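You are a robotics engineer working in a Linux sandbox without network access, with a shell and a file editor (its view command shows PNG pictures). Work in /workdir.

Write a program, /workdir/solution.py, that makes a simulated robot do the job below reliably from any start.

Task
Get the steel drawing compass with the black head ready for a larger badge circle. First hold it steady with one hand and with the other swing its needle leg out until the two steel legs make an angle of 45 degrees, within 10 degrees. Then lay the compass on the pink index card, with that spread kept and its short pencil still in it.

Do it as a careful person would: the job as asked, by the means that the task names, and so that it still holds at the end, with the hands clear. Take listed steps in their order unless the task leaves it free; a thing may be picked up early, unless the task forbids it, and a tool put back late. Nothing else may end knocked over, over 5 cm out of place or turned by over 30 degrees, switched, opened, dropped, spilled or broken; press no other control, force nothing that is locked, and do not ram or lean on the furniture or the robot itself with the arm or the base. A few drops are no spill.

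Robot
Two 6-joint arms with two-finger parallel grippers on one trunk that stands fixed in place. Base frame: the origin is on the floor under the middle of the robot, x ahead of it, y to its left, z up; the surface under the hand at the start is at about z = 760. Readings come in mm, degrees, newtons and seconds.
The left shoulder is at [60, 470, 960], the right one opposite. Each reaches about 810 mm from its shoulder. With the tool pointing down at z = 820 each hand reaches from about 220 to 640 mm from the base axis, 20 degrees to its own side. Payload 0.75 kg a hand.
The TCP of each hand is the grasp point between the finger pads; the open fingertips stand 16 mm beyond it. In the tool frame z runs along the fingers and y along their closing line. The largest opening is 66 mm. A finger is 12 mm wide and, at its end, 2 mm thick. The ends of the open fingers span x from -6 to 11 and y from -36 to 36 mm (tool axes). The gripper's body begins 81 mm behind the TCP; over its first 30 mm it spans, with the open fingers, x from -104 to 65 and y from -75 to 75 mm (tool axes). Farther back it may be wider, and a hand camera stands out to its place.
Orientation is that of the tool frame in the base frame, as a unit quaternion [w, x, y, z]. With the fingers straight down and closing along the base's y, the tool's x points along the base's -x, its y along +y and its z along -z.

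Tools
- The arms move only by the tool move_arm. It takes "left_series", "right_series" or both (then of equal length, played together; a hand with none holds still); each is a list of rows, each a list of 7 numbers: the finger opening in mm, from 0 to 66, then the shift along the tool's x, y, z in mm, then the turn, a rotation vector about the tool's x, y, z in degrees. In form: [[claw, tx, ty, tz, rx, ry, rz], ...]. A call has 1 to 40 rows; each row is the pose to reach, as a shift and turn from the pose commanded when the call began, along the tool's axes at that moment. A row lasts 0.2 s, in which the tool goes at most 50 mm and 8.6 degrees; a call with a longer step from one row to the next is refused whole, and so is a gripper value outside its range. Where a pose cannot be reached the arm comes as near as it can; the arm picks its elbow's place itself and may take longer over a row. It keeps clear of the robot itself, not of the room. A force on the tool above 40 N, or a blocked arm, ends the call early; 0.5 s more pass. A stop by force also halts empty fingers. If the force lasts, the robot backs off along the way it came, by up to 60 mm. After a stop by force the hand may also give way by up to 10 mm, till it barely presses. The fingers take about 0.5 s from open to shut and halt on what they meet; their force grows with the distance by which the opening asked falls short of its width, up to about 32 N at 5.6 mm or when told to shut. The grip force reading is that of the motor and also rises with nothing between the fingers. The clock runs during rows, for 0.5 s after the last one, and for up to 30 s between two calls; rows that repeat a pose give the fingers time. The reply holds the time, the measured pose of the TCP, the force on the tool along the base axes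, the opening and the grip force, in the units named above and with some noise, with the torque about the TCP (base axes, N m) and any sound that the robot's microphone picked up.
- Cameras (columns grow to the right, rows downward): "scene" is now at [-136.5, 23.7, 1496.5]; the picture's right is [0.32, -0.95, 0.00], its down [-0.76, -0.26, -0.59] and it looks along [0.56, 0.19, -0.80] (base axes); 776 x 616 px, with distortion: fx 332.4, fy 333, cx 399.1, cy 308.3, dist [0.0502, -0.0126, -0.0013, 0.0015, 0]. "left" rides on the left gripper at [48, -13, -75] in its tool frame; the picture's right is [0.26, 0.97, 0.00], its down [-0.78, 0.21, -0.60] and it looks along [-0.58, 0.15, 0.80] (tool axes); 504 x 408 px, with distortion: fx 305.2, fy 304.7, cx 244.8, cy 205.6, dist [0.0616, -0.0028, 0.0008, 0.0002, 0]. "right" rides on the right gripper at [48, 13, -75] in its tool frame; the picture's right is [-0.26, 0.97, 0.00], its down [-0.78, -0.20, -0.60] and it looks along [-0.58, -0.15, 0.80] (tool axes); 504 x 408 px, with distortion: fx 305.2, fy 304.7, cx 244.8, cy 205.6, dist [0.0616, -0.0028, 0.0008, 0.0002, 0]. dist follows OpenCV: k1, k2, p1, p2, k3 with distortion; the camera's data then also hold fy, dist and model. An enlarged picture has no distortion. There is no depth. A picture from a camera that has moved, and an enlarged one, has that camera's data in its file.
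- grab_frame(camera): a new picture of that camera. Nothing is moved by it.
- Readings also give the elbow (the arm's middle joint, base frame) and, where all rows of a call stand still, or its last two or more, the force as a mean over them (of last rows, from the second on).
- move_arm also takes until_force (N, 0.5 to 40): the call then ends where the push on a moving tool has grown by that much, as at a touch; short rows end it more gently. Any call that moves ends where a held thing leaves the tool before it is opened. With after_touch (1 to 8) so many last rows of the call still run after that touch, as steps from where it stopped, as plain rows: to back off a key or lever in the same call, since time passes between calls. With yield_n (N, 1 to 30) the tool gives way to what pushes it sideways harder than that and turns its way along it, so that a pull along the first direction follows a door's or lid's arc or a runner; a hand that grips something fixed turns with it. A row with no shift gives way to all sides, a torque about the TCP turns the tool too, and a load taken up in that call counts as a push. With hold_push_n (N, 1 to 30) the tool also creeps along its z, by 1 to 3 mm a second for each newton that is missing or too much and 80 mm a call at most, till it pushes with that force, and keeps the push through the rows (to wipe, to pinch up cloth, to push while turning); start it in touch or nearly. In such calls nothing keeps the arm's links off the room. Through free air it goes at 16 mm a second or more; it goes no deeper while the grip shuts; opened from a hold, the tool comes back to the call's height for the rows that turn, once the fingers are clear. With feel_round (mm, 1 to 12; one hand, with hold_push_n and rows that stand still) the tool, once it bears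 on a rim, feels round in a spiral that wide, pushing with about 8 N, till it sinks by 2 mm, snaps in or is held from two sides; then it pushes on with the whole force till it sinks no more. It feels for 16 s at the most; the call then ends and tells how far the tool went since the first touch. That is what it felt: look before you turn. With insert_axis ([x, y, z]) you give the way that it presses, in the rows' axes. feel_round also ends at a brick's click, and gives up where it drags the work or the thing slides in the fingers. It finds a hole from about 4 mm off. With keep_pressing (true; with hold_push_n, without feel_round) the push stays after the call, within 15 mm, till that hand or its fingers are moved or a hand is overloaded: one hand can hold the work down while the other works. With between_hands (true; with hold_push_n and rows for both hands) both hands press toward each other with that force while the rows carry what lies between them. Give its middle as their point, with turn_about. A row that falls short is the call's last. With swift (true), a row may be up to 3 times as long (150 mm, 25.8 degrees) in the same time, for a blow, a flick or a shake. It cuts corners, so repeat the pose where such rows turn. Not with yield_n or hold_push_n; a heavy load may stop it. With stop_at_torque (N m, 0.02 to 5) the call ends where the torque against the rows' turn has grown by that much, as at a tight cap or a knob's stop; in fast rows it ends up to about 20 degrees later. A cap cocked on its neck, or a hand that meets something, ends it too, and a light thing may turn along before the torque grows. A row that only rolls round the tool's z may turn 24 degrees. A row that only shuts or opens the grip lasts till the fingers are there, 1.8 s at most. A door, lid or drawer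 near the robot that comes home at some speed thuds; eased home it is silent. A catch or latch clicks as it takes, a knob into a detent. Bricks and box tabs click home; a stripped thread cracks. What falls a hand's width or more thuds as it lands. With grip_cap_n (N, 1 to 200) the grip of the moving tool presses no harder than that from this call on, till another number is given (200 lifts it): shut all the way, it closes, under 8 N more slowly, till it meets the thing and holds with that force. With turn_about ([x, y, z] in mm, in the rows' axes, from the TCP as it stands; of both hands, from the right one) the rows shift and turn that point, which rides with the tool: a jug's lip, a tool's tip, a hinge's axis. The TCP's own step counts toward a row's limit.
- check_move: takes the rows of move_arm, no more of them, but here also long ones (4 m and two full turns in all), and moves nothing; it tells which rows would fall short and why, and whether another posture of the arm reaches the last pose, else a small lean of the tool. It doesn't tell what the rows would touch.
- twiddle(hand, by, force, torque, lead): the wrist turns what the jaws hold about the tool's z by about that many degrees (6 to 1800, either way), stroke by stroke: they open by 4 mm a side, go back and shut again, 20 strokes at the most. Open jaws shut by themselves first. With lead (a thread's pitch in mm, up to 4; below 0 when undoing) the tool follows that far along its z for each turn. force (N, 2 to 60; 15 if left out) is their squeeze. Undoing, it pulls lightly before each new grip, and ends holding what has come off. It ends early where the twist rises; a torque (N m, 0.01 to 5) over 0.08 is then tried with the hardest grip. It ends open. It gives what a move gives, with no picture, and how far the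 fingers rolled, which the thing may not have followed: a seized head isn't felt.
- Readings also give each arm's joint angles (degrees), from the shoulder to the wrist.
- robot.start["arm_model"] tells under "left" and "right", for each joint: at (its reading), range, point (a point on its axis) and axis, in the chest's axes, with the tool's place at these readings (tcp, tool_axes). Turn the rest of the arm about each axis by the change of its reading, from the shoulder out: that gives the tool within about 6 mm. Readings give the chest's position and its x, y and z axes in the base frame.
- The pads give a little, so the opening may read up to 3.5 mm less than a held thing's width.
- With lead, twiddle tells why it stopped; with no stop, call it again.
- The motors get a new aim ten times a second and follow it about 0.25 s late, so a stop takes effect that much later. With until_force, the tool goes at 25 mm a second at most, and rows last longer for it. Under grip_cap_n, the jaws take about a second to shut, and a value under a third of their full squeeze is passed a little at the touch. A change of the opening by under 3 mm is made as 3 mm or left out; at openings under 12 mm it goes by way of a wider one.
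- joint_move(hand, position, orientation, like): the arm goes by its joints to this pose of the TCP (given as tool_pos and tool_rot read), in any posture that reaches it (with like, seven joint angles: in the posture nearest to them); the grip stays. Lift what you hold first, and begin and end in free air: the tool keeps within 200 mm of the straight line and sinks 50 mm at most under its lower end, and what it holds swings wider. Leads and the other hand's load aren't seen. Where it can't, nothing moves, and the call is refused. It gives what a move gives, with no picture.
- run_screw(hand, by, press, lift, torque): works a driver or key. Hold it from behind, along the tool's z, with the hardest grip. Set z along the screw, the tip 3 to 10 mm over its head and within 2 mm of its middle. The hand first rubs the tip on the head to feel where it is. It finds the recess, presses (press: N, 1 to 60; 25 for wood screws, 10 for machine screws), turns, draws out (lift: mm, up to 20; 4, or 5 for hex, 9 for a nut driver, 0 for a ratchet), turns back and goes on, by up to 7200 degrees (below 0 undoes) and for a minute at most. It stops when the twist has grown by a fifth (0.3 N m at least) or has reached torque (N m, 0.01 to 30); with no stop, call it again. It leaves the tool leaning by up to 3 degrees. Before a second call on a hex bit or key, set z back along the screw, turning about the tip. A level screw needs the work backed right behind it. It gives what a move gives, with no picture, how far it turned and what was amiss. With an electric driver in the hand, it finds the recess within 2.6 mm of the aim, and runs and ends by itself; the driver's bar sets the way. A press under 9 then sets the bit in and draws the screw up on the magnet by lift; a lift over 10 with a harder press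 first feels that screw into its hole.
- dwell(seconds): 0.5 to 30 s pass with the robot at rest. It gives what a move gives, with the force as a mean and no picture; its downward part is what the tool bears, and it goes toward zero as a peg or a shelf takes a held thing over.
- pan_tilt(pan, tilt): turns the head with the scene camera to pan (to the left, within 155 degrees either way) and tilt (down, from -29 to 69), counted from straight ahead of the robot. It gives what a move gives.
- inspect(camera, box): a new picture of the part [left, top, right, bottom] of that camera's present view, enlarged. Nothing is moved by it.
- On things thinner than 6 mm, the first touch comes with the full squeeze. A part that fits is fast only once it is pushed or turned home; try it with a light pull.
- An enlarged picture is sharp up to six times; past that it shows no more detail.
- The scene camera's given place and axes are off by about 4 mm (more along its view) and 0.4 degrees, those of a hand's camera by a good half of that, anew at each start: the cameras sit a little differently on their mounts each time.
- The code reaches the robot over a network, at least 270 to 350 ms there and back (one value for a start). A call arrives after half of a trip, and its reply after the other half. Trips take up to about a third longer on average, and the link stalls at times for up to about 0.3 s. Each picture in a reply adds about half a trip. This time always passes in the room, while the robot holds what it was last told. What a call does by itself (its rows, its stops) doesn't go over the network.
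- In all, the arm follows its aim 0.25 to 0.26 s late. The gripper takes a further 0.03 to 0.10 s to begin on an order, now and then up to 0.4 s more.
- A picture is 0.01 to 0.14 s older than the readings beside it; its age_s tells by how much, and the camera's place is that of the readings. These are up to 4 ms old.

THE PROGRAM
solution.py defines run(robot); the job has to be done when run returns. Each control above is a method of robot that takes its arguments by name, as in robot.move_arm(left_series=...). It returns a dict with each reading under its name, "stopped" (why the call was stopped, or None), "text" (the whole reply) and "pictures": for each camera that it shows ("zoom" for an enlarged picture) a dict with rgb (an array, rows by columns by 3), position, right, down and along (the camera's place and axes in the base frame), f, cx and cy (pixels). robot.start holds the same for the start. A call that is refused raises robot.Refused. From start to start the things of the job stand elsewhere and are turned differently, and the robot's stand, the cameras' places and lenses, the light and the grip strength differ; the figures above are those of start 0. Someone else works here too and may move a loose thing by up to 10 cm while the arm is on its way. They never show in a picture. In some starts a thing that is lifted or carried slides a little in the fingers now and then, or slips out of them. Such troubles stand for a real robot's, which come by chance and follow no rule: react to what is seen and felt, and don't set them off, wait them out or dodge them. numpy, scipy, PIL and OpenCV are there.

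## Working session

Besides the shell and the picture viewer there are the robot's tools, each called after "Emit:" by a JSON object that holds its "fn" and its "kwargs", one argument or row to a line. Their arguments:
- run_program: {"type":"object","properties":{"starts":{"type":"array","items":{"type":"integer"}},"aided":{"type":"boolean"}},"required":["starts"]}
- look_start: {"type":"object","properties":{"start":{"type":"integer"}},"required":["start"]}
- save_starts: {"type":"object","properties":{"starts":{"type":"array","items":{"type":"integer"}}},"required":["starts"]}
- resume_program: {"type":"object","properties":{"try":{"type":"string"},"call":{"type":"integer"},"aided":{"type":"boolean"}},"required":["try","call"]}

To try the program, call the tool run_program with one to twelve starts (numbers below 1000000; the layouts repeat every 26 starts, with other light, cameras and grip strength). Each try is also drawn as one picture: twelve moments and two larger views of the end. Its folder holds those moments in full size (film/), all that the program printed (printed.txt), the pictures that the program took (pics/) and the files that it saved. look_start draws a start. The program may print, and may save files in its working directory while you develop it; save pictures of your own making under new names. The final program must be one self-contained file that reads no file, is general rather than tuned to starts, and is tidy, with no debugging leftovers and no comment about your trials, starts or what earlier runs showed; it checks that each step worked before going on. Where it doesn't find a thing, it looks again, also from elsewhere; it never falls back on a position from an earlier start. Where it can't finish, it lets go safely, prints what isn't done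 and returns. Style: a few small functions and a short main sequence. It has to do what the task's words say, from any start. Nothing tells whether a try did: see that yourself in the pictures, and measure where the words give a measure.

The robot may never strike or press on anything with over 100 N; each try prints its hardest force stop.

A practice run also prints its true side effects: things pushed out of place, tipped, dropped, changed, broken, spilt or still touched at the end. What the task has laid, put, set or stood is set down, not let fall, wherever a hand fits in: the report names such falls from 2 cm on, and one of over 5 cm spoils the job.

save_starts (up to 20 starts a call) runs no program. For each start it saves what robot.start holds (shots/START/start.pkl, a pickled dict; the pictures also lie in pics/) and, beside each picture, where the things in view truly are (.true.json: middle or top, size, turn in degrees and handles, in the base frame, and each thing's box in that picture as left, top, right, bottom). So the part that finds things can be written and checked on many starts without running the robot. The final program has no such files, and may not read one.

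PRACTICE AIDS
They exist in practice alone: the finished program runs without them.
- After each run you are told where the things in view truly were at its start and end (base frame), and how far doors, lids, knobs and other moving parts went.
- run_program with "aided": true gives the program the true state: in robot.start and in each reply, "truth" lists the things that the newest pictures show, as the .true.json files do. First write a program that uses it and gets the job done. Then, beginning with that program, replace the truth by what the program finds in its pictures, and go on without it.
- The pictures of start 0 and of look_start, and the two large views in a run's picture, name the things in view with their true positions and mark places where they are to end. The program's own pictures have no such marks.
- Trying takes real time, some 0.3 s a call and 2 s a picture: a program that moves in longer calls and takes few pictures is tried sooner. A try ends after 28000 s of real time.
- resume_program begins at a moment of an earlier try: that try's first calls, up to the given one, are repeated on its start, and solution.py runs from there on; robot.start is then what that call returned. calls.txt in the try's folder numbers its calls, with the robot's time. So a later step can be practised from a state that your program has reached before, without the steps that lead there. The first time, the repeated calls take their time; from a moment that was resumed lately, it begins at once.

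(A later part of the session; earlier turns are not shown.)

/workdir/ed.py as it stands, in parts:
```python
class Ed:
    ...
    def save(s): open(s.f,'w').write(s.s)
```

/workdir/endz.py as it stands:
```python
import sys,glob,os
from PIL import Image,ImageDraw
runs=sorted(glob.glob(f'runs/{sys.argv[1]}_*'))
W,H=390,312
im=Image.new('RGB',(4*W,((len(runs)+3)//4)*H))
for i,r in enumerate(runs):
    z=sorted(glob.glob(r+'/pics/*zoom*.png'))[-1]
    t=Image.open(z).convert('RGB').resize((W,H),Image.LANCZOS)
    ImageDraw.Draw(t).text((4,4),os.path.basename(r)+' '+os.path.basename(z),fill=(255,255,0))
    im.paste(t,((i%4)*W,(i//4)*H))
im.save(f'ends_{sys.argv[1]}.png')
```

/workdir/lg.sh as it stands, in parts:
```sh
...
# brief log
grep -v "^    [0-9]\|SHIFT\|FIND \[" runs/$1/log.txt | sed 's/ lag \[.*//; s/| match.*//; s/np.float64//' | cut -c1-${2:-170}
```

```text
truly, at the end (base frame, mm): drawing compass middle [437.0, -19.0, 767.0], turned -80.0 degrees; compass needle leg middle [437.0, 15.0, 766.0], turned to 43.2 degrees (shut 6.0, open 90.0); index card middle [440.0, -11.0, 761.0], turned -156.0 degrees; small paper disc middle [515.0, -397.0, 760.0], its own corners [[496.0, -395.0, 760.0], [513.0, -417.0, 760.0], [535.0, -399.0, 760.0], [517.0, -377.0, 760.0]], 100% lying open; medium paper disc middle [520.0, -325.0, 760.0], its own corners [[493.0, -312.0, 760.0], [507.0, -352.0, 760.0], [547.0, -338.0, 760.0], [533.0, -298.0, 760.0]], 100% lying open; ribbon middle [545.0, -473.0, 761.0], its own corners [[488.0, -460.0, 760.0], [489.0, -481.0, 760.0], [602.0, -484.0, 760.0], [600.0, -463.0, 760.0]], 100% lying open; large paper disc middle [525.0, -235.0, 760.0], its own corners [[497.0, -207.0, 760.0], [497.0, -263.0, 760.0], [553.0, -263.0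, 760.0], [554.0, -206.0, 760.0]], 100% lying open; drawing sheet middle [588.0, 368.0, 760.0], its own corners [[487.0, 519.0, 760.0], [479.0, 222.0, 760.0], [689.0, 217.0, 760.0], [697.0, 514.0, 760.0]], 100% lying open; ribbon middle [550.0, -525.0, 761.0], its own corners [[494.0, -509.0, 760.0], [495.0, -530.0, 760.0], [606.0, -541.0, 760.0], [606.0, -519.0, 760.0]], 100% lying open; safety pin middle [635.0, -370.0, 761.0], turned -55.0 degrees; ribbon middle [556.0, -577.0, 761.0], its own corners [[501.0, -557.0, 760.0], [500.0, -578.0, 761.0], [611.0, -595.0, 760.0], [612.0, -575.0, 760.0]], 100% lying open; large paper disc middle [645.0, -250.0, 760.0], its own corners [[612.0, -227.0, 760.0], [622.0, -282.0, 760.0], [678.0, -273.0, 760.0], [668.0, -217.0, 760.0]], 100% lying open; round badge card middle [675.0, -450.0, 761.0], turned -90.0 degrees; paper offcut middle [540.0, 650.0, 760.0], its own corners [[513.0, 679.0, 760.0], [545.0, 611.0, 760.0], [567.0, 621.0, 760.0], [535.0, 689.0, 760.0]], 100% lying open; round badge card middle [685.0, -535.0, 761.0], turned -90.0 degrees; compass clamp nut middle [467.0, -39.0, 768.0], turned to 0.0 degrees (shut 0.0, open 180.0)
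truly, parts that move: compass needle leg turns from 6 (shut) to 90 (open) degrees: 23.6 at the start, 23.6 to 46.1 on the way, 43.2 at the end; compass head turns from 0 (shut) to 48 (open) degrees: 11.8 at the start, 11.8 to 23.1 on the way, 21.6 at the end; compass clamp nut turns from 0 (shut) to 180 (open) degrees: 0 at the start, 0 to 0 on the way, 0 at the end; glue stick knob turns from 0 (shut) to 180 (open) degrees: -0 at the start, -0 to -0 on the way, -0 at the end
Done: the compass lies on the card, spread to 42 degrees.

start 52017: the program ran to its end; ended at 235 s after 164 calls; force stops 0; side effects: none; picture: runs/034_start52017/film.png
truly, at the start (base frame, mm): drawing compass middle [412.0, 157.0, 765.0], turned -90.0 degrees; compass needle leg middle [419.0, 177.0, 764.0], turned to 23.6 degrees (shut 6.0, open 90.0); index card middle [261.0, -37.0, 761.0], turned 129.0 degrees; compass clamp nut middle [438.0, 131.0, 766.0], turned to 0.0 degrees (shut 0.0, open 180.0); short pencil middle [424.0, 144.0, 766.0], turned -15.0 degrees; compass head middle [380.0, 180.0, 765.0], turned to 11.8 degrees (shut 0.0, open 48.0); drawing sheet middle [588.0, 418.0, 760.0], its own corners [[487.0, 569.0, 760.0], [479.0, 272.0, 760.0], [689.0, 267.0, 760.0], [697.0, 564.0, 760.0]], 100% lying open; large paper disc middle [525.0, -185.0, 760.0], its own corners [[497.0, -157.0, 760.0], [497.0, -213.0, 760.0], [553.0, -213.0, 760.0], [554.0, -157.0, 760.0]], 100% lying open; steel ruler middle [611.0, 34.0, 760.0], turned -90.0 degrees; medium paper disc middle [520.0, -275.0, 760.0], its own corners [[493.0, -262.0, 760.0], [507.0, -302.0, 760.0], [547.0, -288.0, 760.0], [533.0, -248.0, 760.0]], 100% lying open; long pencil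 middle [735.0, 400.0, 764.0], turned -86.0 degrees; large paper disc middle [645.0, -200.0, 760.0], its own corners [[612.0, -177.0, 760.0], [622.0, -232.0, 760.0], [677.0, -223.0, 760.0], [668.0, -167.0, 760.0]], 100% lying open; small paper disc middle [515.0, -347.0, 760.0], its own corners [[495.0, -345.0, 760.0], [513.0, -367.0, 760.0], [535.0, -349.0, 760.0], [517.0, -327.0, 760.0]], 100% lying open; sketch pen middle [737.0, 121.0, 765.0], turned 2.0 degrees; glue cap middle [770.0, -30.0, 838.0], turned -90.0 degrees
truly, at the end (base frame, mm): drawing compass middle [265.0, -40.0, 767.0], turned 32.0 degrees; compass needle leg middle [232.0, -54.0, 766.0], turned to 47.2 degrees (shut 6.0, open 90.0); index card middle [261.0, -37.0, 761.0], turned 129.0 degrees; small paper disc middle [515.0, -347.0, 760.0], its own corners [[495.0, -345.0, 760.0], [513.0, -367.0, 760.0], [535.0, -349.0, 760.0], [517.0, -327.0, 760.0]], 100% lying open; ribbon middle [545.0, -423.0, 761.0], its own corners [[487.0, -410.0, 760.0], [489.0, -431.0, 760.0], [602.0, -434.0, 760.0], [600.0, -413.0, 760.0]], 100% lying open; medium paper disc middle [520.0, -275.0, 760.0], its own corners [[493.0, -262.0, 760.0], [507.0, -302.0, 760.0], [547.0, -288.0, 760.0], [533.0, -248.0, 760.0]], 100% lying open; ribbon middle [550.0, -475.0, 761.0], its own corners [[494.0, -459.0, 760.0], [495.0, -480.0, 760.0], [606.0, -491.0, 760.0], [606.0, -469.0, 760.0]], 100% lying open; drawing sheet middle [588.0, 418.0, 760.0], its own corners [[487.0, 569.0, 760.0], [479.0, 272.0, 760.0], [689.0, 267.0, 760.0], [697.0, 564.0, 760.0]], 100% lying open; ribbon middle [556.0, -527.0, 761.0], its own corners [[501.0, -507.0, 760.0], [500.0, -528.0, 761.0], [611.0, -546.0, 760.0], [612.0, -525.0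, 760.0]], 100% lying open; large paper disc middle [525.0, -185.0, 760.0], its own corners [[497.0, -157.0, 760.0], [497.0, -213.0, 760.0], [553.0, -213.0, 760.0], [554.0, -157.0, 760.0]], 100% lying open; safety pin middle [635.0, -320.0, 761.0], turned -55.0 degrees; round badge card middle [675.0, -400.0, 761.0], turned -90.0 degrees; round badge card middle [685.0, -485.0, 761.0], turned -90.0 degrees; large paper disc middle [645.0, -200.0, 760.0], its own corners [[612.0, -177.0, 760.0], [622.0, -232.0, 760.0], [677.0, -223.0, 760.0], [668.0, -167.0, 760.0]], 100% lying open; compass head middle [262.0, -79.0, 768.0], turned to 23.6 degrees (shut 0.0, open 48.0); paper offcut middle [540.0, 700.0, 760.0], its own corners [[513.0, 729.0, 760.0], [545.0, 661.0, 760.0], [567.0, 671.0, 760.0], [535.0, 739.0, 760.0]], 100% lying open
truly, parts that move: compass needle leg turns from 6 (shut) to 90 (open) degrees: 23.6 at the start, 23.6 to 47.2 on the way, 47.2 at the end; compass clamp nut turns from 0 (shut) to 180 (open) degrees: 0 at the start, 0 to 0 on the way, 0 at the end; compass head turns from 0 (shut) to 48 (open) degrees: 11.8 at the start, 11.8 to 23.6 on the way, 23.6 at the end; glue stick knob turns from 0 (shut) to 180 (open) degrees: -0 at the start, -0 to -0 on the way, -0 at the end
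Done: the compass lies on the card, spread to 45 degrees.

start 52019: the program ran to its end; ended at 124 s after 84 calls; force stops 0; side effects: none; picture: runs/034_start52019/film.png
truly, at the start (base frame, mm): drawing compass middle [412.0, 57.0, 765.0], turned -90.0 degrees; compass needle leg middle [419.0, 77.0, 764.0], turned to 23.6 degrees (shut 6.0, open 90.0); index card middle [334.0, -149.0, 761.0], turned -39.0 degrees; compass clamp nut middle [438.0, 31.0, 766.0], turned to 0.0 degrees (shut 0.0, open 180.0); short pencil middle [424.0, 44.0, 766.0], turned -15.0 degrees; large paper disc middle [525.0, -285.0, 760.0], its own corners [[497.0, -257.0, 760.0], [497.0, -313.0, 760.0], [553.0, -313.0, 760.0], [554.0, -257.0, 760.0]], 100% lying open; compass head middle [380.0, 80.0, 765.0], turned to 11.8 degrees (shut 0.0, open 48.0); steel ruler middle [611.0, -66.0, 760.0], turned -90.0 degrees; medium paper disc middle [520.0, -375.0, 760.0], its own corners [[493.0, -362.0, 760.0], [507.0, -402.0, 760.0], [547.0, -388.0, 760.0], [533.0, -348.0, 760.0]], 100% lying open; large paper disc middle [645.0, -300.0, 760.0], its own corners [[612.0, -277.0, 760.0], [622.0, -332.0, 760.0], [677.0, -323.0, 760.0], [668.0, -267.0, 760.0]], 100% lying open; glue cap middle [770.0, -130.0, 838.0], turned -90.0 degrees; small paper disc middle [515.0, -447.0, 760.0], its own corners [[495.0, -445.0, 760.0], [513.0, -467.0, 760.0], [535.0, -449.0, 760.0], [517.0, -427.0, 760.0]], 100% lying open; pen cap middle [740.0, -36.0, 765.0], turned 2.0 degrees; glue stick middle [770.0, -130.0, 803.0], turned -90.0 degrees; glue stick knob middle [770.0, -130.0, 765.0], turned to -0.0 degrees (shut 0.0, open 180.0); drawing sheet middle [588.0, 318.0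, 760.0], its own corners [[487.0, 469.0, 760.0], [479.0, 172.0, 760.0], [689.0, 167.0, 760.0], [697.0, 464.0, 760.0]], 100% lying open
truly, at the end (base frame, mm): drawing compass middle [331.0, -151.0, 767.0], turned -134.0 degrees; compass needle leg middle [359.0, -130.0, 766.0], turned to 44.2 degrees (shut 6.0, open 90.0); index card middle [336.0, -147.0, 761.0], turned -40.0 degrees; medium paper disc middle [520.0, -375.0, 760.0], its own corners [[493.0, -362.0, 760.0], [507.0, -402.0, 760.0], [547.0, -388.0, 760.0], [533.0, -348.0, 760.0]], 100% lying open; small paper disc middle [515.0, -447.0, 760.0], its own corners [[495.0, -445.0, 760.0], [513.0, -467.0, 760.0], [535.0, -449.0, 760.0], [517.0, -427.0, 760.0]], 100% lying open; large paper disc middle [525.0, -285.0, 760.0], its own corners [[497.0, -257.0, 760.0], [497.0, -313.0, 760.0], [553.0, -313.0, 760.0], [554.0, -257.0, 760.0]], 100% lying open; compass clamp nut middle [333.0, -187.0, 768.0], turned to 0.0 degrees (shut 0.0, open 180.0); ribbon middle [545.0, -523.0, 761.0], its own corners [[487.0, -510.0, 760.0], [489.0, -531.0, 760.0], [602.0, -534.0, 760.0], [600.0, -513.0, 760.0]], 100% lying open; short pencil middle [331.0, -169.0, 768.0], turned -58.0 degrees; drawing sheet middle [588.0, 318.0, 760.0], its own corners [[487.0, 469.0, 760.0], [479.0, 172.0, 760.0], [689.0, 167.0, 760.0], [697.0, 464.0, 760.0]], 100% lying open; ribbon middle [550.0, -575.0, 761.0], its own corners [[494.0, -559.0, 760.0], [495.0, -580.0, 760.0], [606.0, -591.0, 760.0], [606.0, -569.0, 760.0]], 100% lying open; safety pin middle [635.0, -420.0, 761.0], turned -55.0 degrees; paper offcut middle [540.0, 600.0, 760.0], its own corners [[513.0, 629.0, 760.0], [545.0, 561.0, 760.0], [567.0, 571.0, 760.0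], [535.0, 639.0, 760.0]], 100% lying open; compass head middle [324.0, -112.0, 768.0], turned to 22.1 degrees (shut 0.0, open 48.0); large paper disc middle [645.0, -300.0, 760.0], its own corners [[612.0, -277.0, 760.0], [622.0, -332.0, 760.0], [677.0, -323.0, 760.0], [668.0, -267.0, 760.0]], 100% lying open; ribbon middle [556.0, -627.0, 761.0], its own corners [[501.0, -607.0, 760.0], [500.0, -628.0, 761.0], [611.0, -646.0, 760.0], [612.0, -625.0, 760.0]], 100% lying open
truly, parts that move: compass needle leg turns from 6 (shut) to 90 (open) degrees: 23.6 at the start, 23.6 to 44.5 on the way, 44.2 at the end; compass clamp nut turns from 0 (shut) to 180 (open) degrees: 0 at the start, 0 to 0 on the way, 0 at the end; compass head turns from 0 (shut) to 48 (open) degrees: 11.8 at the start, 11.8 to 22.3 on the way, 22.1 at the end; glue stick knob turns from 0 (shut) to 180 (open) degrees: -0 at the start, -0 to -0 on the way, -0 at the end
Done: the compass lies on the card, spread to 42 degrees.

start 52021: the program ran to its end; ended at 253 s after 198 calls; force stops 0; side effects: none; picture: runs/034_start52021/film.png
truly, at the start (base frame, mm): drawing compass middle [462.0, 7.0, 765.0], turned -90.0 degrees; compass needle leg middle [469.0, 27.0, 764.0], turned to 23.6 degrees (shut 6.0, open 90.0); index card middle [331.0, -25.0, 761.0], turned 17.0 degrees; compass head middle [430.0, 30.0, 765.0], turned to 11.8 degrees (shut 0.0, open 48.0); short pencil middle [474.0, -6.0, 766.0], turned -15.0 degrees; compass clamp nut middle [488.0, -19.0, 766.0], turned to 0.0 degrees (shut 0.0, open 180.0); left table drawer middle [456.0, 260.0, 665.0], slid to 0.0 (shut 0.0, open 300.0); drawing sheet middle [638.0, 268.0, 760.0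], its own corners [[537.0, 419.0, 760.0], [529.0, 122.0, 760.0], [739.0, 117.0, 760.0], [747.0, 414.0, 760.0]], 100% lying open; large paper disc middle [575.0, -335.0, 760.0], its own corners [[547.0, -307.0, 760.0], [547.0, -363.0, 760.0], [603.0, -363.0, 760.0], [604.0, -307.0, 760.0]], 100% lying open; steel ruler middle [661.0, -116.0, 760.0], turned -90.0 degrees; right table drawer middle [456.0, -360.0, 665.0], slid to 0.0 (shut 0.0, open 300.0)
truly, at the end (base frame, mm): drawing compass middle [317.0, 2.0, 767.0], turned 92.0 degrees; compass needle leg middle [313.0, -32.0, 766.0], turned to 44.5 degrees (shut 6.0, open 90.0); index card middle [320.0, -7.0, 761.0], turned 5.0 degrees; medium paper disc middle [570.0, -425.0, 760.0], its own corners [[543.0, -412.0, 760.0], [557.0, -453.0, 760.0], [597.0, -438.0, 760.0], [583.0, -398.0, 760.0]], 100% lying open; large paper disc middle [575.0, -335.0, 760.0], its own corners [[547.0, -307.0, 760.0], [547.0, -363.0, 760.0], [603.0, -363.0, 760.0], [604.0, -307.0, 760.0]], 100% lying open; small paper disc middle [565.0, -497.0, 760.0], its own corners [[545.0, -495.0, 760.0], [563.0, -517.0, 760.0], [585.0, -499.0, 760.0], [567.0, -477.0, 760.0]], 100% lying open; right table drawer middle [456.0, -360.0, 665.0], slid to 0.0 (shut 0.0, open 300.0); paper offcut middle [590.0, 550.0, 760.0], its own corners [[563.0, 579.0, 760.0], [595.0, 511.0, 760.0], [617.0, 521.0, 760.0], [585.0, 589.0, 760.0]], 100% lying open; left table drawer middle [456.0, 260.0, 665.0], slid to 0.0 (shut 0.0, open 300.0); drawing sheet middle [638.0, 268.0, 760.0], its own corners [[537.0, 419.0, 760.0], [529.0, 122.0, 760.0], [739.0, 117.0, 760.0], [747.0, 414.0, 760.0]], 100% lying open; ribbon middle [595.0, -573.0, 761.0],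 its own corners [[537.0, -560.0, 760.0], [539.0, -581.0, 760.0], [652.0, -584.0, 760.0], [650.0, -563.0, 760.0]], 100% lying open; large paper disc middle [695.0, -350.0, 760.0], its own corners [[662.0, -327.0, 760.0], [672.0, -382.0, 760.0], [727.0, -373.0, 760.0], [718.0, -317.0, 760.0]], 100% lying open; safety pin middle [685.0, -470.0, 761.0], turned -55.0 degrees; ribbon middle [600.0, -625.0, 761.0], its own corners [[544.0, -609.0, 760.0], [545.0, -630.0, 760.0], [656.0, -641.0, 760.0], [656.0, -619.0, 760.0]], 100% lying open; compass head middle [350.0, -20.0, 768.0], turned to 22.3 degrees (shut 0.0, open 48.0); compass clamp nut middle [290.0, 27.0, 768.0], turned to 0.1 degrees (shut 0.0, open 180.0)
truly, parts that move: compass needle leg turns from 6 (shut) to 90 (open) degrees: 23.6 at the start, 23.6 to 45.4 on the way, 44.5 at the end; compass head turns from 0 (shut) to 48 (open) degrees: 11.8 at the start, 11.8 to 22.7 on the way, 22.3 at the end; compass clamp nut turns from 0 (shut) to 180 (open) degrees: 0 at the start, 0 to 0.1 on the way, 0.1 at the end; left table drawer slides from 0 (shut) to 300 (open) mm: 0 at the start, 0 to 0 on the way, 0 at the end; right table drawer slides from 0 (shut) to 300 (open) mm: 0 at the start, 0 to 0 on the way, 0 at the end
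Setback: the left hand doesn't hold the compass as it should
Done: the compass lies on the card, spread to 43 degrees.

start 52023: the program ran to its end; ended at 134 s after 82 calls; force stops 0; side effects: none; picture: runs/034_start52023/film.png
truly, at the start (base frame, mm): drawing compass middle [412.0, 107.0, 765.0], turned -90.0 degrees; compass needle leg middle [419.0, 127.0, 764.0], turned to 23.6 degrees (shut 6.0, open 90.0); index card middle [310.0, -64.0, 761.0], turned -70.0 degrees; compass head middle [380.0, 130.0, 765.0], turned to 11.8 degrees (shut 0.0, open 48.0); compass clamp nut middle [438.0, 81.0, 766.0], turned to 0.0 degrees (shut 0.0, open 180.0); short pencil middle [424.0, 94.0, 766.0], turned -15.0 degrees; drawing sheet middle [588.0, 368.0, 760.0], its own corners [[487.0, 519.0, 760.0], [479.0, 222.0, 760.0], [689.0, 217.0, 760.0], [697.0, 514.0, 760.0]], 100% lying open; large paper disc middle [525.0, -235.0, 760.0], its own corners [[497.0, -207.0, 760.0], [497.0, -263.0, 760.0], [553.0, -263.0, 760.0], [554.0, -207.0, 760.0]], 100% lying open; steel ruler middle [611.0, -16.0, 760.0], turned -90.0 degrees; medium paper disc middle [520.0, -325.0, 760.0], its own corners [[493.0, -312.0, 760.0], [507.0, -352.0, 760.0], [547.0, -338.0, 760.0], [533.0, -298.0, 760.0]], 100% lying open; large paper disc middle [645.0, -250.0, 760.0], its own corners [[612.0, -227.0, 760.0], [622.0, -282.0, 760.0], [677.0, -273.0, 760.0], [668.0, -217.0, 760.0]], 100% lying open; long pencil middle [735.0, 350.0, 764.0], turned -86.0 degrees; small paper disc middle [515.0, -397.0, 760.0], its own corners [[495.0, -395.0, 760.0], [513.0, -417.0, 760.0], [535.0, -399.0, 760.0], [517.0, -377.0, 760.0]], 100% lying open
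truly, at the end (base frame, mm): drawing compass middle [306.0, -59.0, 768.0], turned -156.0 degrees; compass needle leg middle [340.0, -50.0, 765.0], turned to 46.1 degrees (shut 6.0, open 90.0); index card middle [310.0, -64.0, 761.0], turned -70.0 degrees; small paper disc middle [515.0, -397.0, 760.0], its own corners [[495.0, -395.0, 760.0], [513.0, -417.0, 760.0], [535.0, -399.0, 760.0], [517.0, -377.0, 760.0]], 100% lying open; medium paper disc middle [520.0, -325.0, 760.0], its own corners [[493.0, -312.0, 760.0], [507.0, -352.0, 760.0], [547.0, -338.0, 760.0], [533.0, -298.0, 760.0]], 100% lying open; ribbon middle [545.0, -473.0, 761.0], its own corners [[487.0, -460.0, 760.0], [489.0, -481.0, 760.0], [602.0, -484.0, 760.0], [600.0, -463.0, 760.0]], 100% lying open; drawing sheet middle [588.0, 368.0, 760.0], its own corners [[487.0, 519.0, 760.0], [479.0, 222.0, 760.0], [689.0, 217.0, 760.0], [697.0, 514.0, 760.0]], 100% lying open; large paper disc middle [525.0, -235.0, 760.0], its own corners [[497.0, -207.0, 760.0], [497.0, -263.0, 760.0], [553.0, -263.0, 760.0], [554.0, -207.0, 760.0]], 100% lying open; ribbon middle [550.0, -525.0, 761.0], its own corners [[494.0, -509.0, 760.0], [495.0, -530.0, 760.0], [606.0, -541.0, 760.0], [606.0, -519.0, 760.0]], 100% lying open; safety pin middle [635.0, -370.0, 761.0], turned -55.0 degrees; ribbon middle [556.0, -577.0, 761.0], its own corners [[501.0, -557.0, 760.0], [500.0, -578.0, 761.0], [611.0, -596.0, 760.0], [612.0, -575.0, 760.0]], 100% lying open; large paper disc middle [645.0, -250.0, 760.0], its own corners [[612.0, -227.0, 760.0], [622.0, -282.0, 760.0], [677.0, -273.0, 760.0], [668.0, -217.0, 760.0]], 100% lying open; compass clamp nut middle [293.0, -94.0, 768.0], turned to 0.0 degrees (shut 0.0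, open 180.0); round badge card middle [675.0, -450.0, 761.0], turned -90.0 degrees; paper offcut middle [540.0, 650.0, 760.0], its own corners [[513.0, 679.0, 760.0], [545.0, 611.0, 760.0], [567.0, 621.0, 760.0], [535.0, 689.0, 760.0]], 100% lying open; short pencil middle [299.0, -76.0, 768.0], turned -80.0 degrees
truly, parts that move: compass needle leg turns from 6 (shut) to 90 (open) degrees: 23.6 at the start, 23.6 to 46.2 on the way, 46.1 at the end; compass head turns from 0 (shut) to 48 (open) degrees: 11.8 at the start, 11.8 to 23.1 on the way, 23.1 at the end; compass clamp nut turns from 0 (shut) to 180 (open) degrees: 0 at the start, 0 to 0 on the way, 0 at the end; glue stick knob turns from 0 (shut) to 180 (open) degrees: -0 at the start, -0 to -0 on the way, -0 at the end
Done: the compass lies on the card, spread to 43 degrees.
```

```bash
cd /workdir && python endz.py 034; cat runs/034_start52021/calls.txt | cut -c1-60 | tr '\n' ';' | cut -c1-4500; ls runs/034_start52021/pics | grep png | tr '\n' ' '
```

```text
1 3.3 s move_arm;2 4.3 s joint_move;3 8.1 s move_arm;4 9.1 s joint_move;5 10.4 s pan_tilt;6 10.6 s grab_frame;7 11.6 s inspect;8 15.8 s inspect;9 22.4 s move_arm;10 24.6 s move_arm;11 25.6 s move_arm;12 26.5 s move_arm;13 27.5 s move_arm;14 28.5 s move_arm;15 29.8 s dwell;16 30.1 s grab_frame;17 31.9 s move_arm;18 33.2 s dwell;19 33.5 s grab_frame;20 34.8 s move_arm;21 35.9 s move_arm;22 36.9 s move_arm;23 37.9 s move_arm;24 38.9 s move_arm;25 39.9 s move_arm;26 40.9 s move_arm;27 41.9 s move_arm;28 42.9 s move_arm;29 43.8 s move_arm;30 44.8 s move_arm;31 46.0 s move_arm;32 47.3 s dwell;33 47.6 s grab_frame;34 49.2 s move_arm;35 50.2 s move_arm;36 52.7 s move_arm;37 54.0 s dwell;38 54.2 s grab_frame;39 59.3 s move_arm;40 60.3 s move_arm;41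 61.5 s dwell;42 61.8 s grab_frame;43 63.2 s move_arm;44 64.2 s move_arm;45 65.5 s dwell;46 65.8 s grab_frame;47 66.9 s move_arm;48 67.9 s move_arm;49 68.9 s move_arm;50 69.9 s move_arm;51 71.1 s move_arm;52 72.3 s dwell;53 72.6 s grab_frame;54 74.3 s move_arm;55 75.6 s dwell;56 75.9 s grab_frame;57 77.5 s move_arm;58 78.7 s move_arm;59 80.0 s dwell;60 80.3 s grab_frame;61 81.9 s move_arm;62 86.5 s move_arm;63 87.5 s joint_move;64 87.8 s grab_frame;65 93.5 s move_arm;66 95.9 s move_arm;67 100.3 s move_arm;68 101.3 s move_arm;69 102.6 s dwell;70 102.8 s grab_frame;71 104.4 s dwell;72 104.7 s grab_frame;73 106.7 s move_arm;74 108.0 s dwell;75 108.3 s grab_frame;76 109.8 s dwell;77 110.1 s grab_frame;78 111.4 s move_arm;79 112.4 s move_arm;80 113.4 s move_arm;81 114.4 s move_arm;82 115.3 s move_arm;83 116.3 s move_arm;84 117.3 s move_arm;85 118.3 s move_arm;86 119.3 s move_arm;87 120.3 s move_arm;88 121.3 s move_arm;89 122.5 s move_arm;90 123.7 s move_arm;91 125.0 s move_arm;92 130.0 s move_arm;93 131.1 s joint_move;94 132.3 s pan_tilt;95 132.6 s grab_frame;96 133.3 s inspect;97 139.0 s move_arm;98 140.3 s dwell;99 140.6 s grab_frame;100 142.0 s move_arm;101 143.2 s dwell;102 143.5 s grab_frame;103 144.7 s move_arm;104 145.7 s move_arm;105 146.7 s move_arm;106 147.7 s move_arm;107 148.6 s move_arm;108 149.6 s move_arm;109 150.6 s move_arm;110 151.6 s move_arm;111 152.6 s move_arm;112 153.8 s move_arm;113 155.1 s dwell;114 155.3 s grab_frame;115 156.8 s move_arm;116 157.8 s move_arm;117 158.8 s move_arm;118 159.8 s move_arm;119 160.7 s move_arm;120 161.7 s move_arm;121 162.8 s move_arm;122 163.8 s move_arm;123 164.7 s move_arm;124 165.7 s move_arm;125 166.7 s move_arm;126 167.9 s move_arm;127 169.2 s dwell;128 169.4 s grab_frame;129 170.9 s move_arm;130 172.1 s move_arm;131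 173.1 s move_arm;132 174.0 s move_arm;133 175.0 s move_arm;134 176.0 s move_arm;135 177.0 s move_arm;136 178.0 s move_arm;137 179.0 s move_arm;138 179.9 s move_arm;139 180.9 s move_arm;140 181.9 s move_arm;141 183.1 s move_arm;142 184.3 s move_arm;143 185.7 s move_arm;144 190.5 s move_arm;145 191.5 s joint_move;146 192.8 s pan_tilt;147 193.1 s grab_frame;148 193.8 s inspect;149 199.5 s move_arm;150 200.7 s dwell;151 201.0 s grab_frame;152 202.6 s move_arm;153 203.9 s dwell;154 204.2 s grab_frame;155 205.4 s move_arm;156 206.3 s move_arm;157 207.3 s move_arm;158 208.3 s move_arm;159 209.3 s move_arm;160 210.3 s move_arm;161 211.3 s move_arm;162 212.3 s move_arm;163 213.2 s move_arm;164 214.2 s move_arm;165 215.2 s move_arm;166 216.4 s move_arm;167 217.7 s dwell;168 217.9 s grab_frame;169 219.4 s move_arm;170 220.5 s move_arm;171 220.8 s grab_frame;172 222.3 s move_arm;173 223.3 s move_arm;174 224.6 s dwell;175 224.9 s grab_frame;176 226.4 s dwell;177 226.7 s grab_frame;178 228.0 s move_arm;179 229.2 s move_arm;180 230.2 s move_arm;181 231.2 s move_arm;182 232.2 s move_arm;183 233.2 s move_arm;184 234.2 s move_arm;185 235.2 s move_arm;186 236.2 s move_arm;187 237.2 s move_arm;188 238.2 s move_arm;189 239.2 s move_arm;190 240.1 s move_arm;191 241.3 s move_arm;192 242.7 s move_arm;193 244.3 s move_arm;194 249.1 s move_arm;195 250.1 s joint_move;196 251.4 s pan_tilt;197 251.7 s grab_frame;198 252.4 s inspect;
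000_left.png 000_right.png 000_scene.png 007_scene.png 008_zoom.png 009_zoom.png 020_left.png 024_left.png 040_left.png 046_left.png 051_right.png 056_right.png 064_left.png 067_left.png 072_left.png 077_scene.png 085_left.png 087_left.png 091_left.png 093_left.png 115_scene.png 116_zoom.png 120_left.png 123_left.png 136_left.png 152_left.png 173_scene.png 174_zoom.png 177_left.png 181_left.png 196_left.png 199_scene.png 203_left.png 205_left.png 227_scene.png 228_zoom.png 
```

View /workdir/ends_034.png

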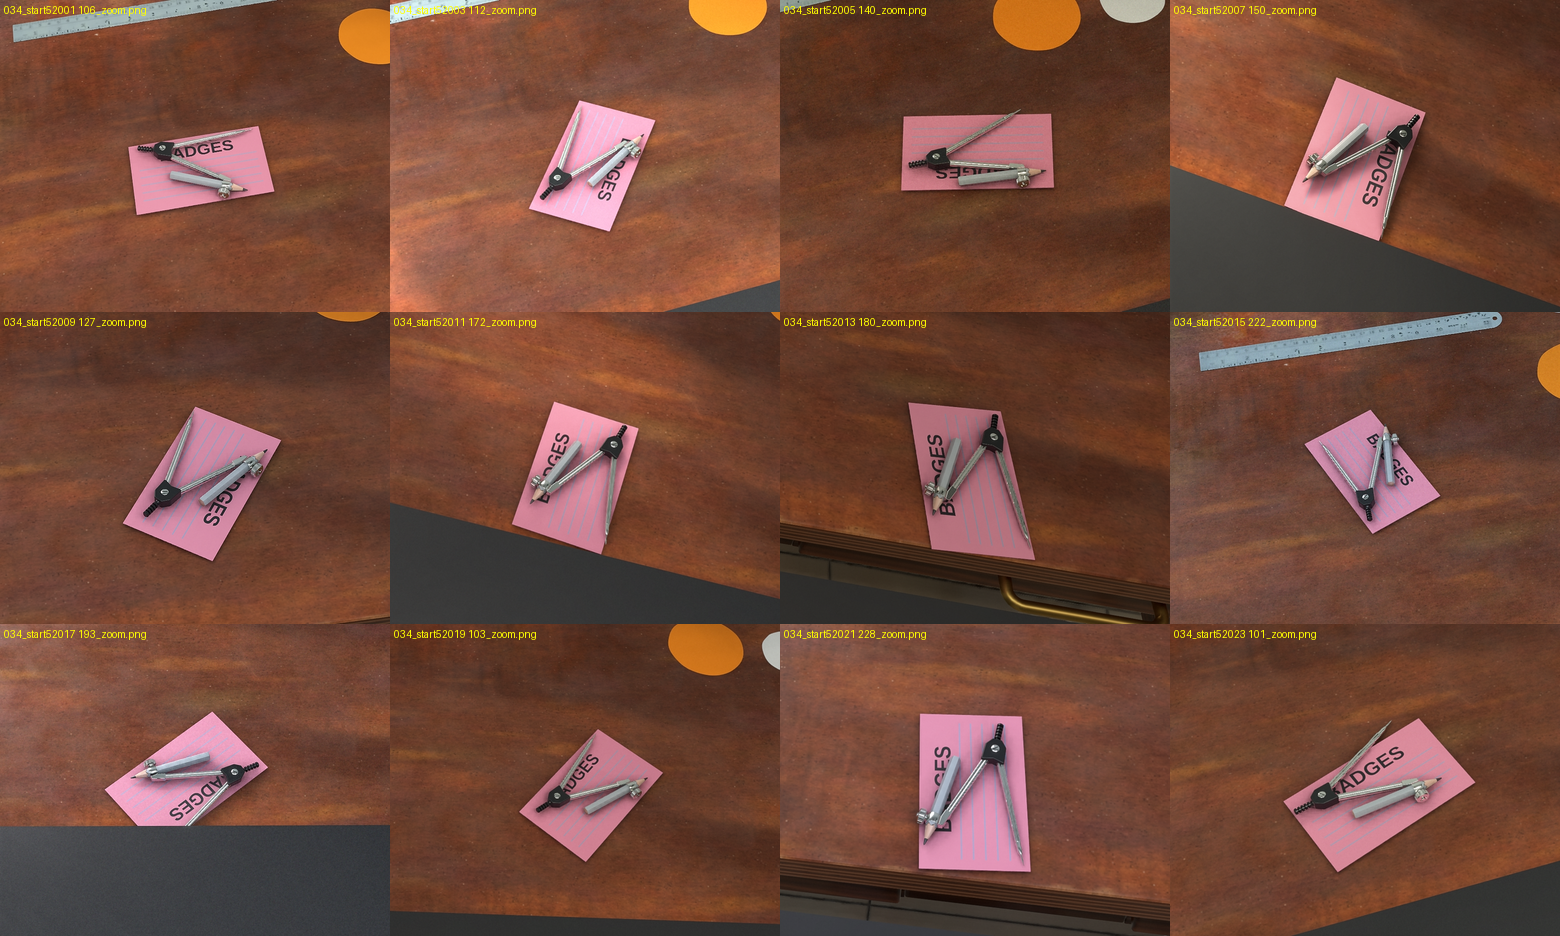

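```bash
cd /workdir && python - <<'E'
from PIL import Image,ImageDraw
r='runs/034_start52021/pics/'
names=['085_left','091_left','093_left','116_zoom','120_left','123_left','136_left','152_left','174_zoom','196_left','205_left','228_zoom']
W,H=390,312
im=Image.new('RGB',(4*W,3*H))
for i,n in enumerate(names):
    t=Image.open(r+n+'.png').convert('RGB').resize((W,H),Image.LANCZOS)
    ImageDraw.Draw(t).text((4,4),n,fill=(255,255,0)); im.paste(t,((i%4)*W,(i//4)*H))
im.save('look52021.png')
E
```

```text
(no output)
```

View /workdir/look52021.png

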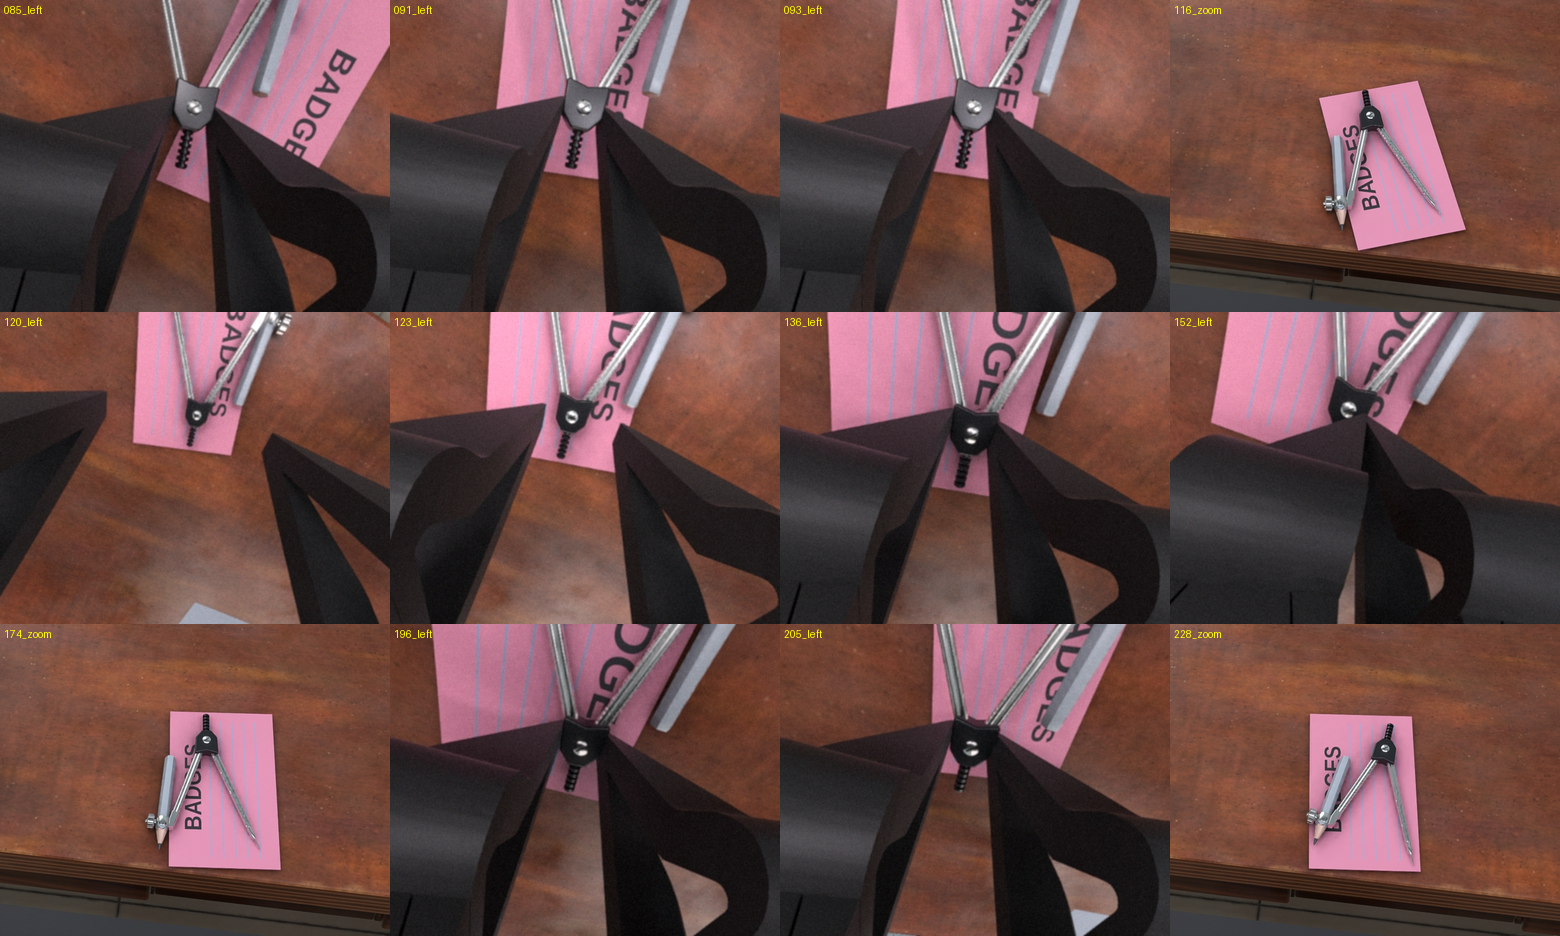

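```bash
cd /workdir && cp main.py main_v7.py && cat main.py dbg.py > solution.py
```

```text
(no output)
```

Emit:
{"fn": "run_program", "kwargs": {
  "starts": [52021],
  "aided": true
}}

```text
start 52021: the program ran to its end; ended at 135 s after 97 calls; force stops 0; side effects: none; picture: runs/035_start52021/film.png
truly, at the start (base frame, mm): drawing compass middle [462.0, 7.0, 765.0], turned -90.0 degrees; compass needle leg middle [469.0, 27.0, 764.0], turned to 23.6 degrees (shut 6.0, open 90.0); index card middle [331.0, -25.0, 761.0], turned 17.0 degrees; compass head middle [430.0, 30.0, 765.0], turned to 11.8 degrees (shut 0.0, open 48.0); short pencil middle [474.0, -6.0, 766.0], turned -15.0 degrees; compass clamp nut middle [488.0, -19.0, 766.0], turned to 0.0 degrees (shut 0.0, open 180.0); left table drawer middle [456.0, 260.0, 665.0], slid to 0.0 (shut 0.0, open 300.0); drawing sheet middle [638.0, 268.0, 760.0], its own corners [[537.0, 419.0, 760.0], [529.0, 122.0, 760.0], [739.0, 117.0, 760.0], [747.0, 414.0, 760.0]], 100% lying open; large paper disc middle [575.0, -335.0, 760.0], its own corners [[547.0, -307.0, 760.0], [547.0, -363.0, 760.0], [603.0, -363.0, 760.0], [604.0, -307.0, 760.0]], 100% lying open; steel ruler middle [661.0, -116.0, 760.0], turned -90.0 degrees; right table drawer middle [456.0, -360.0, 665.0], slid to 0.0 (shut 0.0, open 300.0)
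truly, at the end (base frame, mm): drawing compass middle [318.0, -1.0, 767.0], turned 129.0 degrees; compass needle leg middle [336.0, -32.0, 766.0], turned to 45.6 degrees (shut 6.0, open 90.0); index card middle [330.0, -25.0, 761.0], turned 18.0 degrees; medium paper disc middle [570.0, -425.0, 760.0], its own corners [[543.0, -412.0, 760.0], [557.0, -453.0, 760.0], [597.0, -438.0, 760.0], [583.0, -398.0, 760.0]], 100% lying open; large paper disc middle [575.0, -335.0, 760.0], its own corners [[547.0, -307.0, 760.0], [547.0, -363.0, 760.0], [603.0, -363.0, 760.0], [604.0, -307.0, 760.0]], 100% lying open; small paper disc middle [565.0, -497.0, 760.0], its own corners [[545.0, -495.0, 760.0], [563.0, -517.0, 760.0], [585.0, -499.0, 760.0], [567.0, -477.0, 760.0]], 100% lying open; right table drawer middle [456.0, -360.0, 665.0], slid to 0.0 (shut 0.0, open 300.0); paper offcut middle [590.0, 550.0, 760.0], its own corners [[563.0, 579.0, 760.0], [595.0, 511.0, 760.0], [617.0, 521.0, 760.0], [585.0, 589.0, 760.0]], 100% lying open; left table drawer middle [456.0, 260.0, 665.0], slid to 0.0 (shut 0.0, open 300.0); drawing sheet middle [638.0, 268.0, 760.0], its own corners [[537.0, 419.0, 760.0], [529.0, 122.0, 760.0], [739.0, 117.0, 760.0], [747.0, 414.0, 760.0]], 100% lying open; ribbon middle [595.0, -573.0, 761.0], its own corners [[537.0, -560.0, 760.0], [539.0, -581.0, 760.0], [652.0, -584.0, 760.0], [650.0, -563.0, 760.0]], 100% lying open; large paper disc middle [695.0, -350.0, 760.0], its own corners [[662.0, -327.0, 760.0], [672.0, -382.0, 760.0], [727.0, -373.0, 760.0], [718.0, -317.0, 760.0]], 100% lying open; safety pin middle [685.0, -470.0, 761.0], turned -55.0 degrees; ribbon middle [600.0, -625.0, 761.0], its own corners [[544.0, -609.0, 760.0], [545.0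, -630.0, 760.0], [656.0, -641.0, 760.0], [656.0, -619.0, 760.0]], 100% lying open; ribbon middle [606.0, -677.0, 761.0], its own corners [[551.0, -657.0, 760.0], [550.0, -678.0, 761.0], [661.0, -696.0, 760.0], [662.0, -675.0, 760.0]], 100% lying open; compass head middle [358.0, 1.0, 768.0], turned to 22.8 degrees (shut 0.0, open 48.0)
truly, parts that move: compass needle leg turns from 6 (shut) to 90 (open) degrees: 23.6 at the start, 23.6 to 45.6 on the way, 45.6 at the end; compass head turns from 0 (shut) to 48 (open) degrees: 11.8 at the start, 11.8 to 22.8 on the way, 22.8 at the end; compass clamp nut turns from 0 (shut) to 180 (open) degrees: 0 at the start, 0 to 0 on the way, 0 at the end; left table drawer slides from 0 (shut) to 300 (open) mm: 0 at the start, 0 to 0 on the way, 0 at the end; right table drawer slides from 0 (shut) to 300 (open) mm: 0 at the start, 0 to 0 on the way, 0 at the end
Done: the compass lies on the card, spread to 41 degrees.
```

```bash
cd /workdir && cp main.py solution.py; d=$(ls -d runs/*_start52021 | tail -1); echo $d; cat $d/printed.txt; awk '/== aim_at_card/{f=1} f' $d/log.txt | grep -v "SHIFT\|FIND \[" | sed 's/ lag \[.*//; s/| match.*//; s/np.float64//' | cut -c1-150 | head -120
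```

```text
runs/035_start52021
Done: the compass lies on the card, spread to 41 degrees.
== aim_at_card call 65 t 89.4
      TRUTH [342.0, -107.0, 796.0] [0.01, -0.01, 1.0] 45.6 [[385.0, -131.0, 795.0]]
  CARD 066_scene Card(centre=array([330., -28., 760.]), yaw=(21.5))
    67 95.5 ml [411.  157.3 802.9] q [ 49  51  63 -17  90 -32] F [  9 -10  -7] w 15.5  
    68 97.9 ml [402.1 237.9 805. ] q [34 44 76  0 89  0] F [ 16 -12  -6] w 15.5  
  go left [400.  240.  801.6] yaw 145.9 lean 30.0 err [ 2.1 -2.1  3.4]
    69 102.6 ml [362.    3.1 797.2] q [47 56 56 31 75 73] F [ 14 -14  -7] w 15.2  
    70 103.5 ml [361.6   2.5 798.6] q [47 56 56 31 76 74] F [ 1 -1 -8] w 15.2  
  go left [362.3   1.5 801.6] yaw -143.9 lean 30.0 err [-0.7  1.  -3. ]
      TRUTH [348.0, -9.0, 788.0] [-0.13, -0.04, 0.99] 45.6 [[323.0, -52.0, 782.0]]
  FIT 072_left piv [350.9  -5.1 786.3] h -141.0 up [-2.9 -0.2] s 43.9 | 1.00 0.00 1.00 0.89 0.00 0.86 1.00 0.56 
  SEAT u 13.0 v 12.4 y 0.0 w 15.2 twist -2.6 pitch 2.4 roll 2.2 s 43.9
      TRUTH [348.0, -9.0, 788.0] [-0.13, -0.04, 0.99] 45.6 [[323.0, -52.0, 782.0]]
  CARD 074_left Card(centre=array([336. , -18. , 756.8]), yaw=(15.5))
== put_down call 74 t 106.7
    75 108.5 ml [376.6  13.2 802.6] q [45 56 53 30 78 70] F [-20  18   2] w 15.2  
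    76 109.5 ml [374.4  12.2 805.7] q [45 56 53 30 79 70] F [ 15 -15  -7] w 15.2  
    77 110.4 ml [372.5  12.  807.4] q [46 56 54 30 79 70] F [ 11 -12  -7] w 15.2  
    78 111.4 ml [373.   11.7 806.8] q [46 56 53 30 79 70] F [-7 10  4] w 15.2  
    79 112.4 ml [372.1  12.4 801.6] q [46 57 53 30 79 70] F [-19  20   2] w 15.2  
  go left [372.9  12.6 804.2] yaw -147.1 lean 30.0 err [-0.8 -0.2 -2.6]
    80 113.4 ml [372.4  12.4 791.4] q [46 58 53 30 78 69] F [ 5 -4  5] w 15.2  
    81 114.4 ml [372.2  12.4 788.9] q [46 58 53 30 78 69] F [-2  2  5] w 15.2  
    82 115.3 ml [372.6  12.5 787. ] q [46 58 53 30 78 69] F [-1  1  5] w 15.2  
    83 116.3 ml [372.5  12.4 785.4] q [46 58 53 30 77 69] F [-1  1  6] w 15.2  
    84 117.3 ml [372.3  12.4 783.3] q [46 58 53 30 77 69] F [-2  1  5] w 15.2  
    85 118.3 ml [372.3  12.3 782.4] q [46 59 53 30 77 69] F [-1  0  5] w 15.2  
    86 119.3 ml [372.3  12.4 780.1] q [46 59 53 30 77 69] F [0 1 6] w 15.2  
    87 120.3 ml [372.4  12.3 779.8] q [46 59 53 30 77 69] F [-2  2  7] w 15.2  
    88 121.3 ml [372.5  12.1 779.8] q [46 59 53 30 77 69] F [-5  6  9] w 15.2  
    89 122.3 ml [372.4  12.1 779.7] q [46 59 53 30 77 69] F [ 6 -6  2] w 15.2  
  TOUCH left [372.9  12.6 774.2] yaw -147.1 lean 30.0 err [-0.5 -0.5  5.5]
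    90 123.4 ml [372.4  12.2 779.6] q [45 59 53 30 77 69] F [ 6 -7  2] w 30.1  
    91 124.8 ml [373.1  10.6 813.9] q [45 55 53 30 79 70] F [ 10 -11  -7] w 30.1  
== survey call 91 t 124.8
== clear_hands call 91 t 124.8
    92 126.2 ml [373.1  10.9 887.9] q [46 52 46 30 90 76] F [-1  0 -9] w 30.1  
    93 131.6 ml [380.3 384.6 990.1] q [ 15  -4 109   0  74   0] F [13 -5  4] w 66.0  
    94 132.7 jl [380.  385.1 980.9] q [ 15  -3 109   0  74   0] F [ 2 -1  5] w 66.0  
      TRUTH [358.0, 1.0, 768.0] [0.0, -0.05, 1.0] 45.6 [[329.0, -40.0, 765.0]]
  CARD 096_scene Card(centre=array([334., -28., 760.]), yaw=(18.5))
      TRUTH [358.0, 1.0, 768.0] [0.0, -0.05, 1.0] 45.6 [[329.0, -40.0, 765.0]]
  FIT 097_zoom piv [359.1  -2.8 765.2] h -148.8 up [-2.9  4.3] s 41.0 | 0.98 1.00 1.00 0.90 0.50 0.43 1.00 1.00 
  LEFT None overhang 7.2
  LEFT None overhang 7.2
END 97 133.9
```

```bash
cd /workdir && cat > solution.py <<'E'
import numpy as np
def run(robot):
    s=robot.start
    print({k:s[k] for k in ('clock','left_tool_pos','left_force','left_gripper_width','left_joint angles')})
    r=robot.grab_frame(camera='left')
    r=robot.inspect(camera='scene',box=[400,380,560,508])
    r=robot.grab_frame(camera='scene')
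    for t in r.get('truth') or []:
        if t['name'] in('index card','compass head'): print({k:t[k] for k in t if k in('name','middle','pivot','turn','turned')})
E
```

```text
(no output)
```

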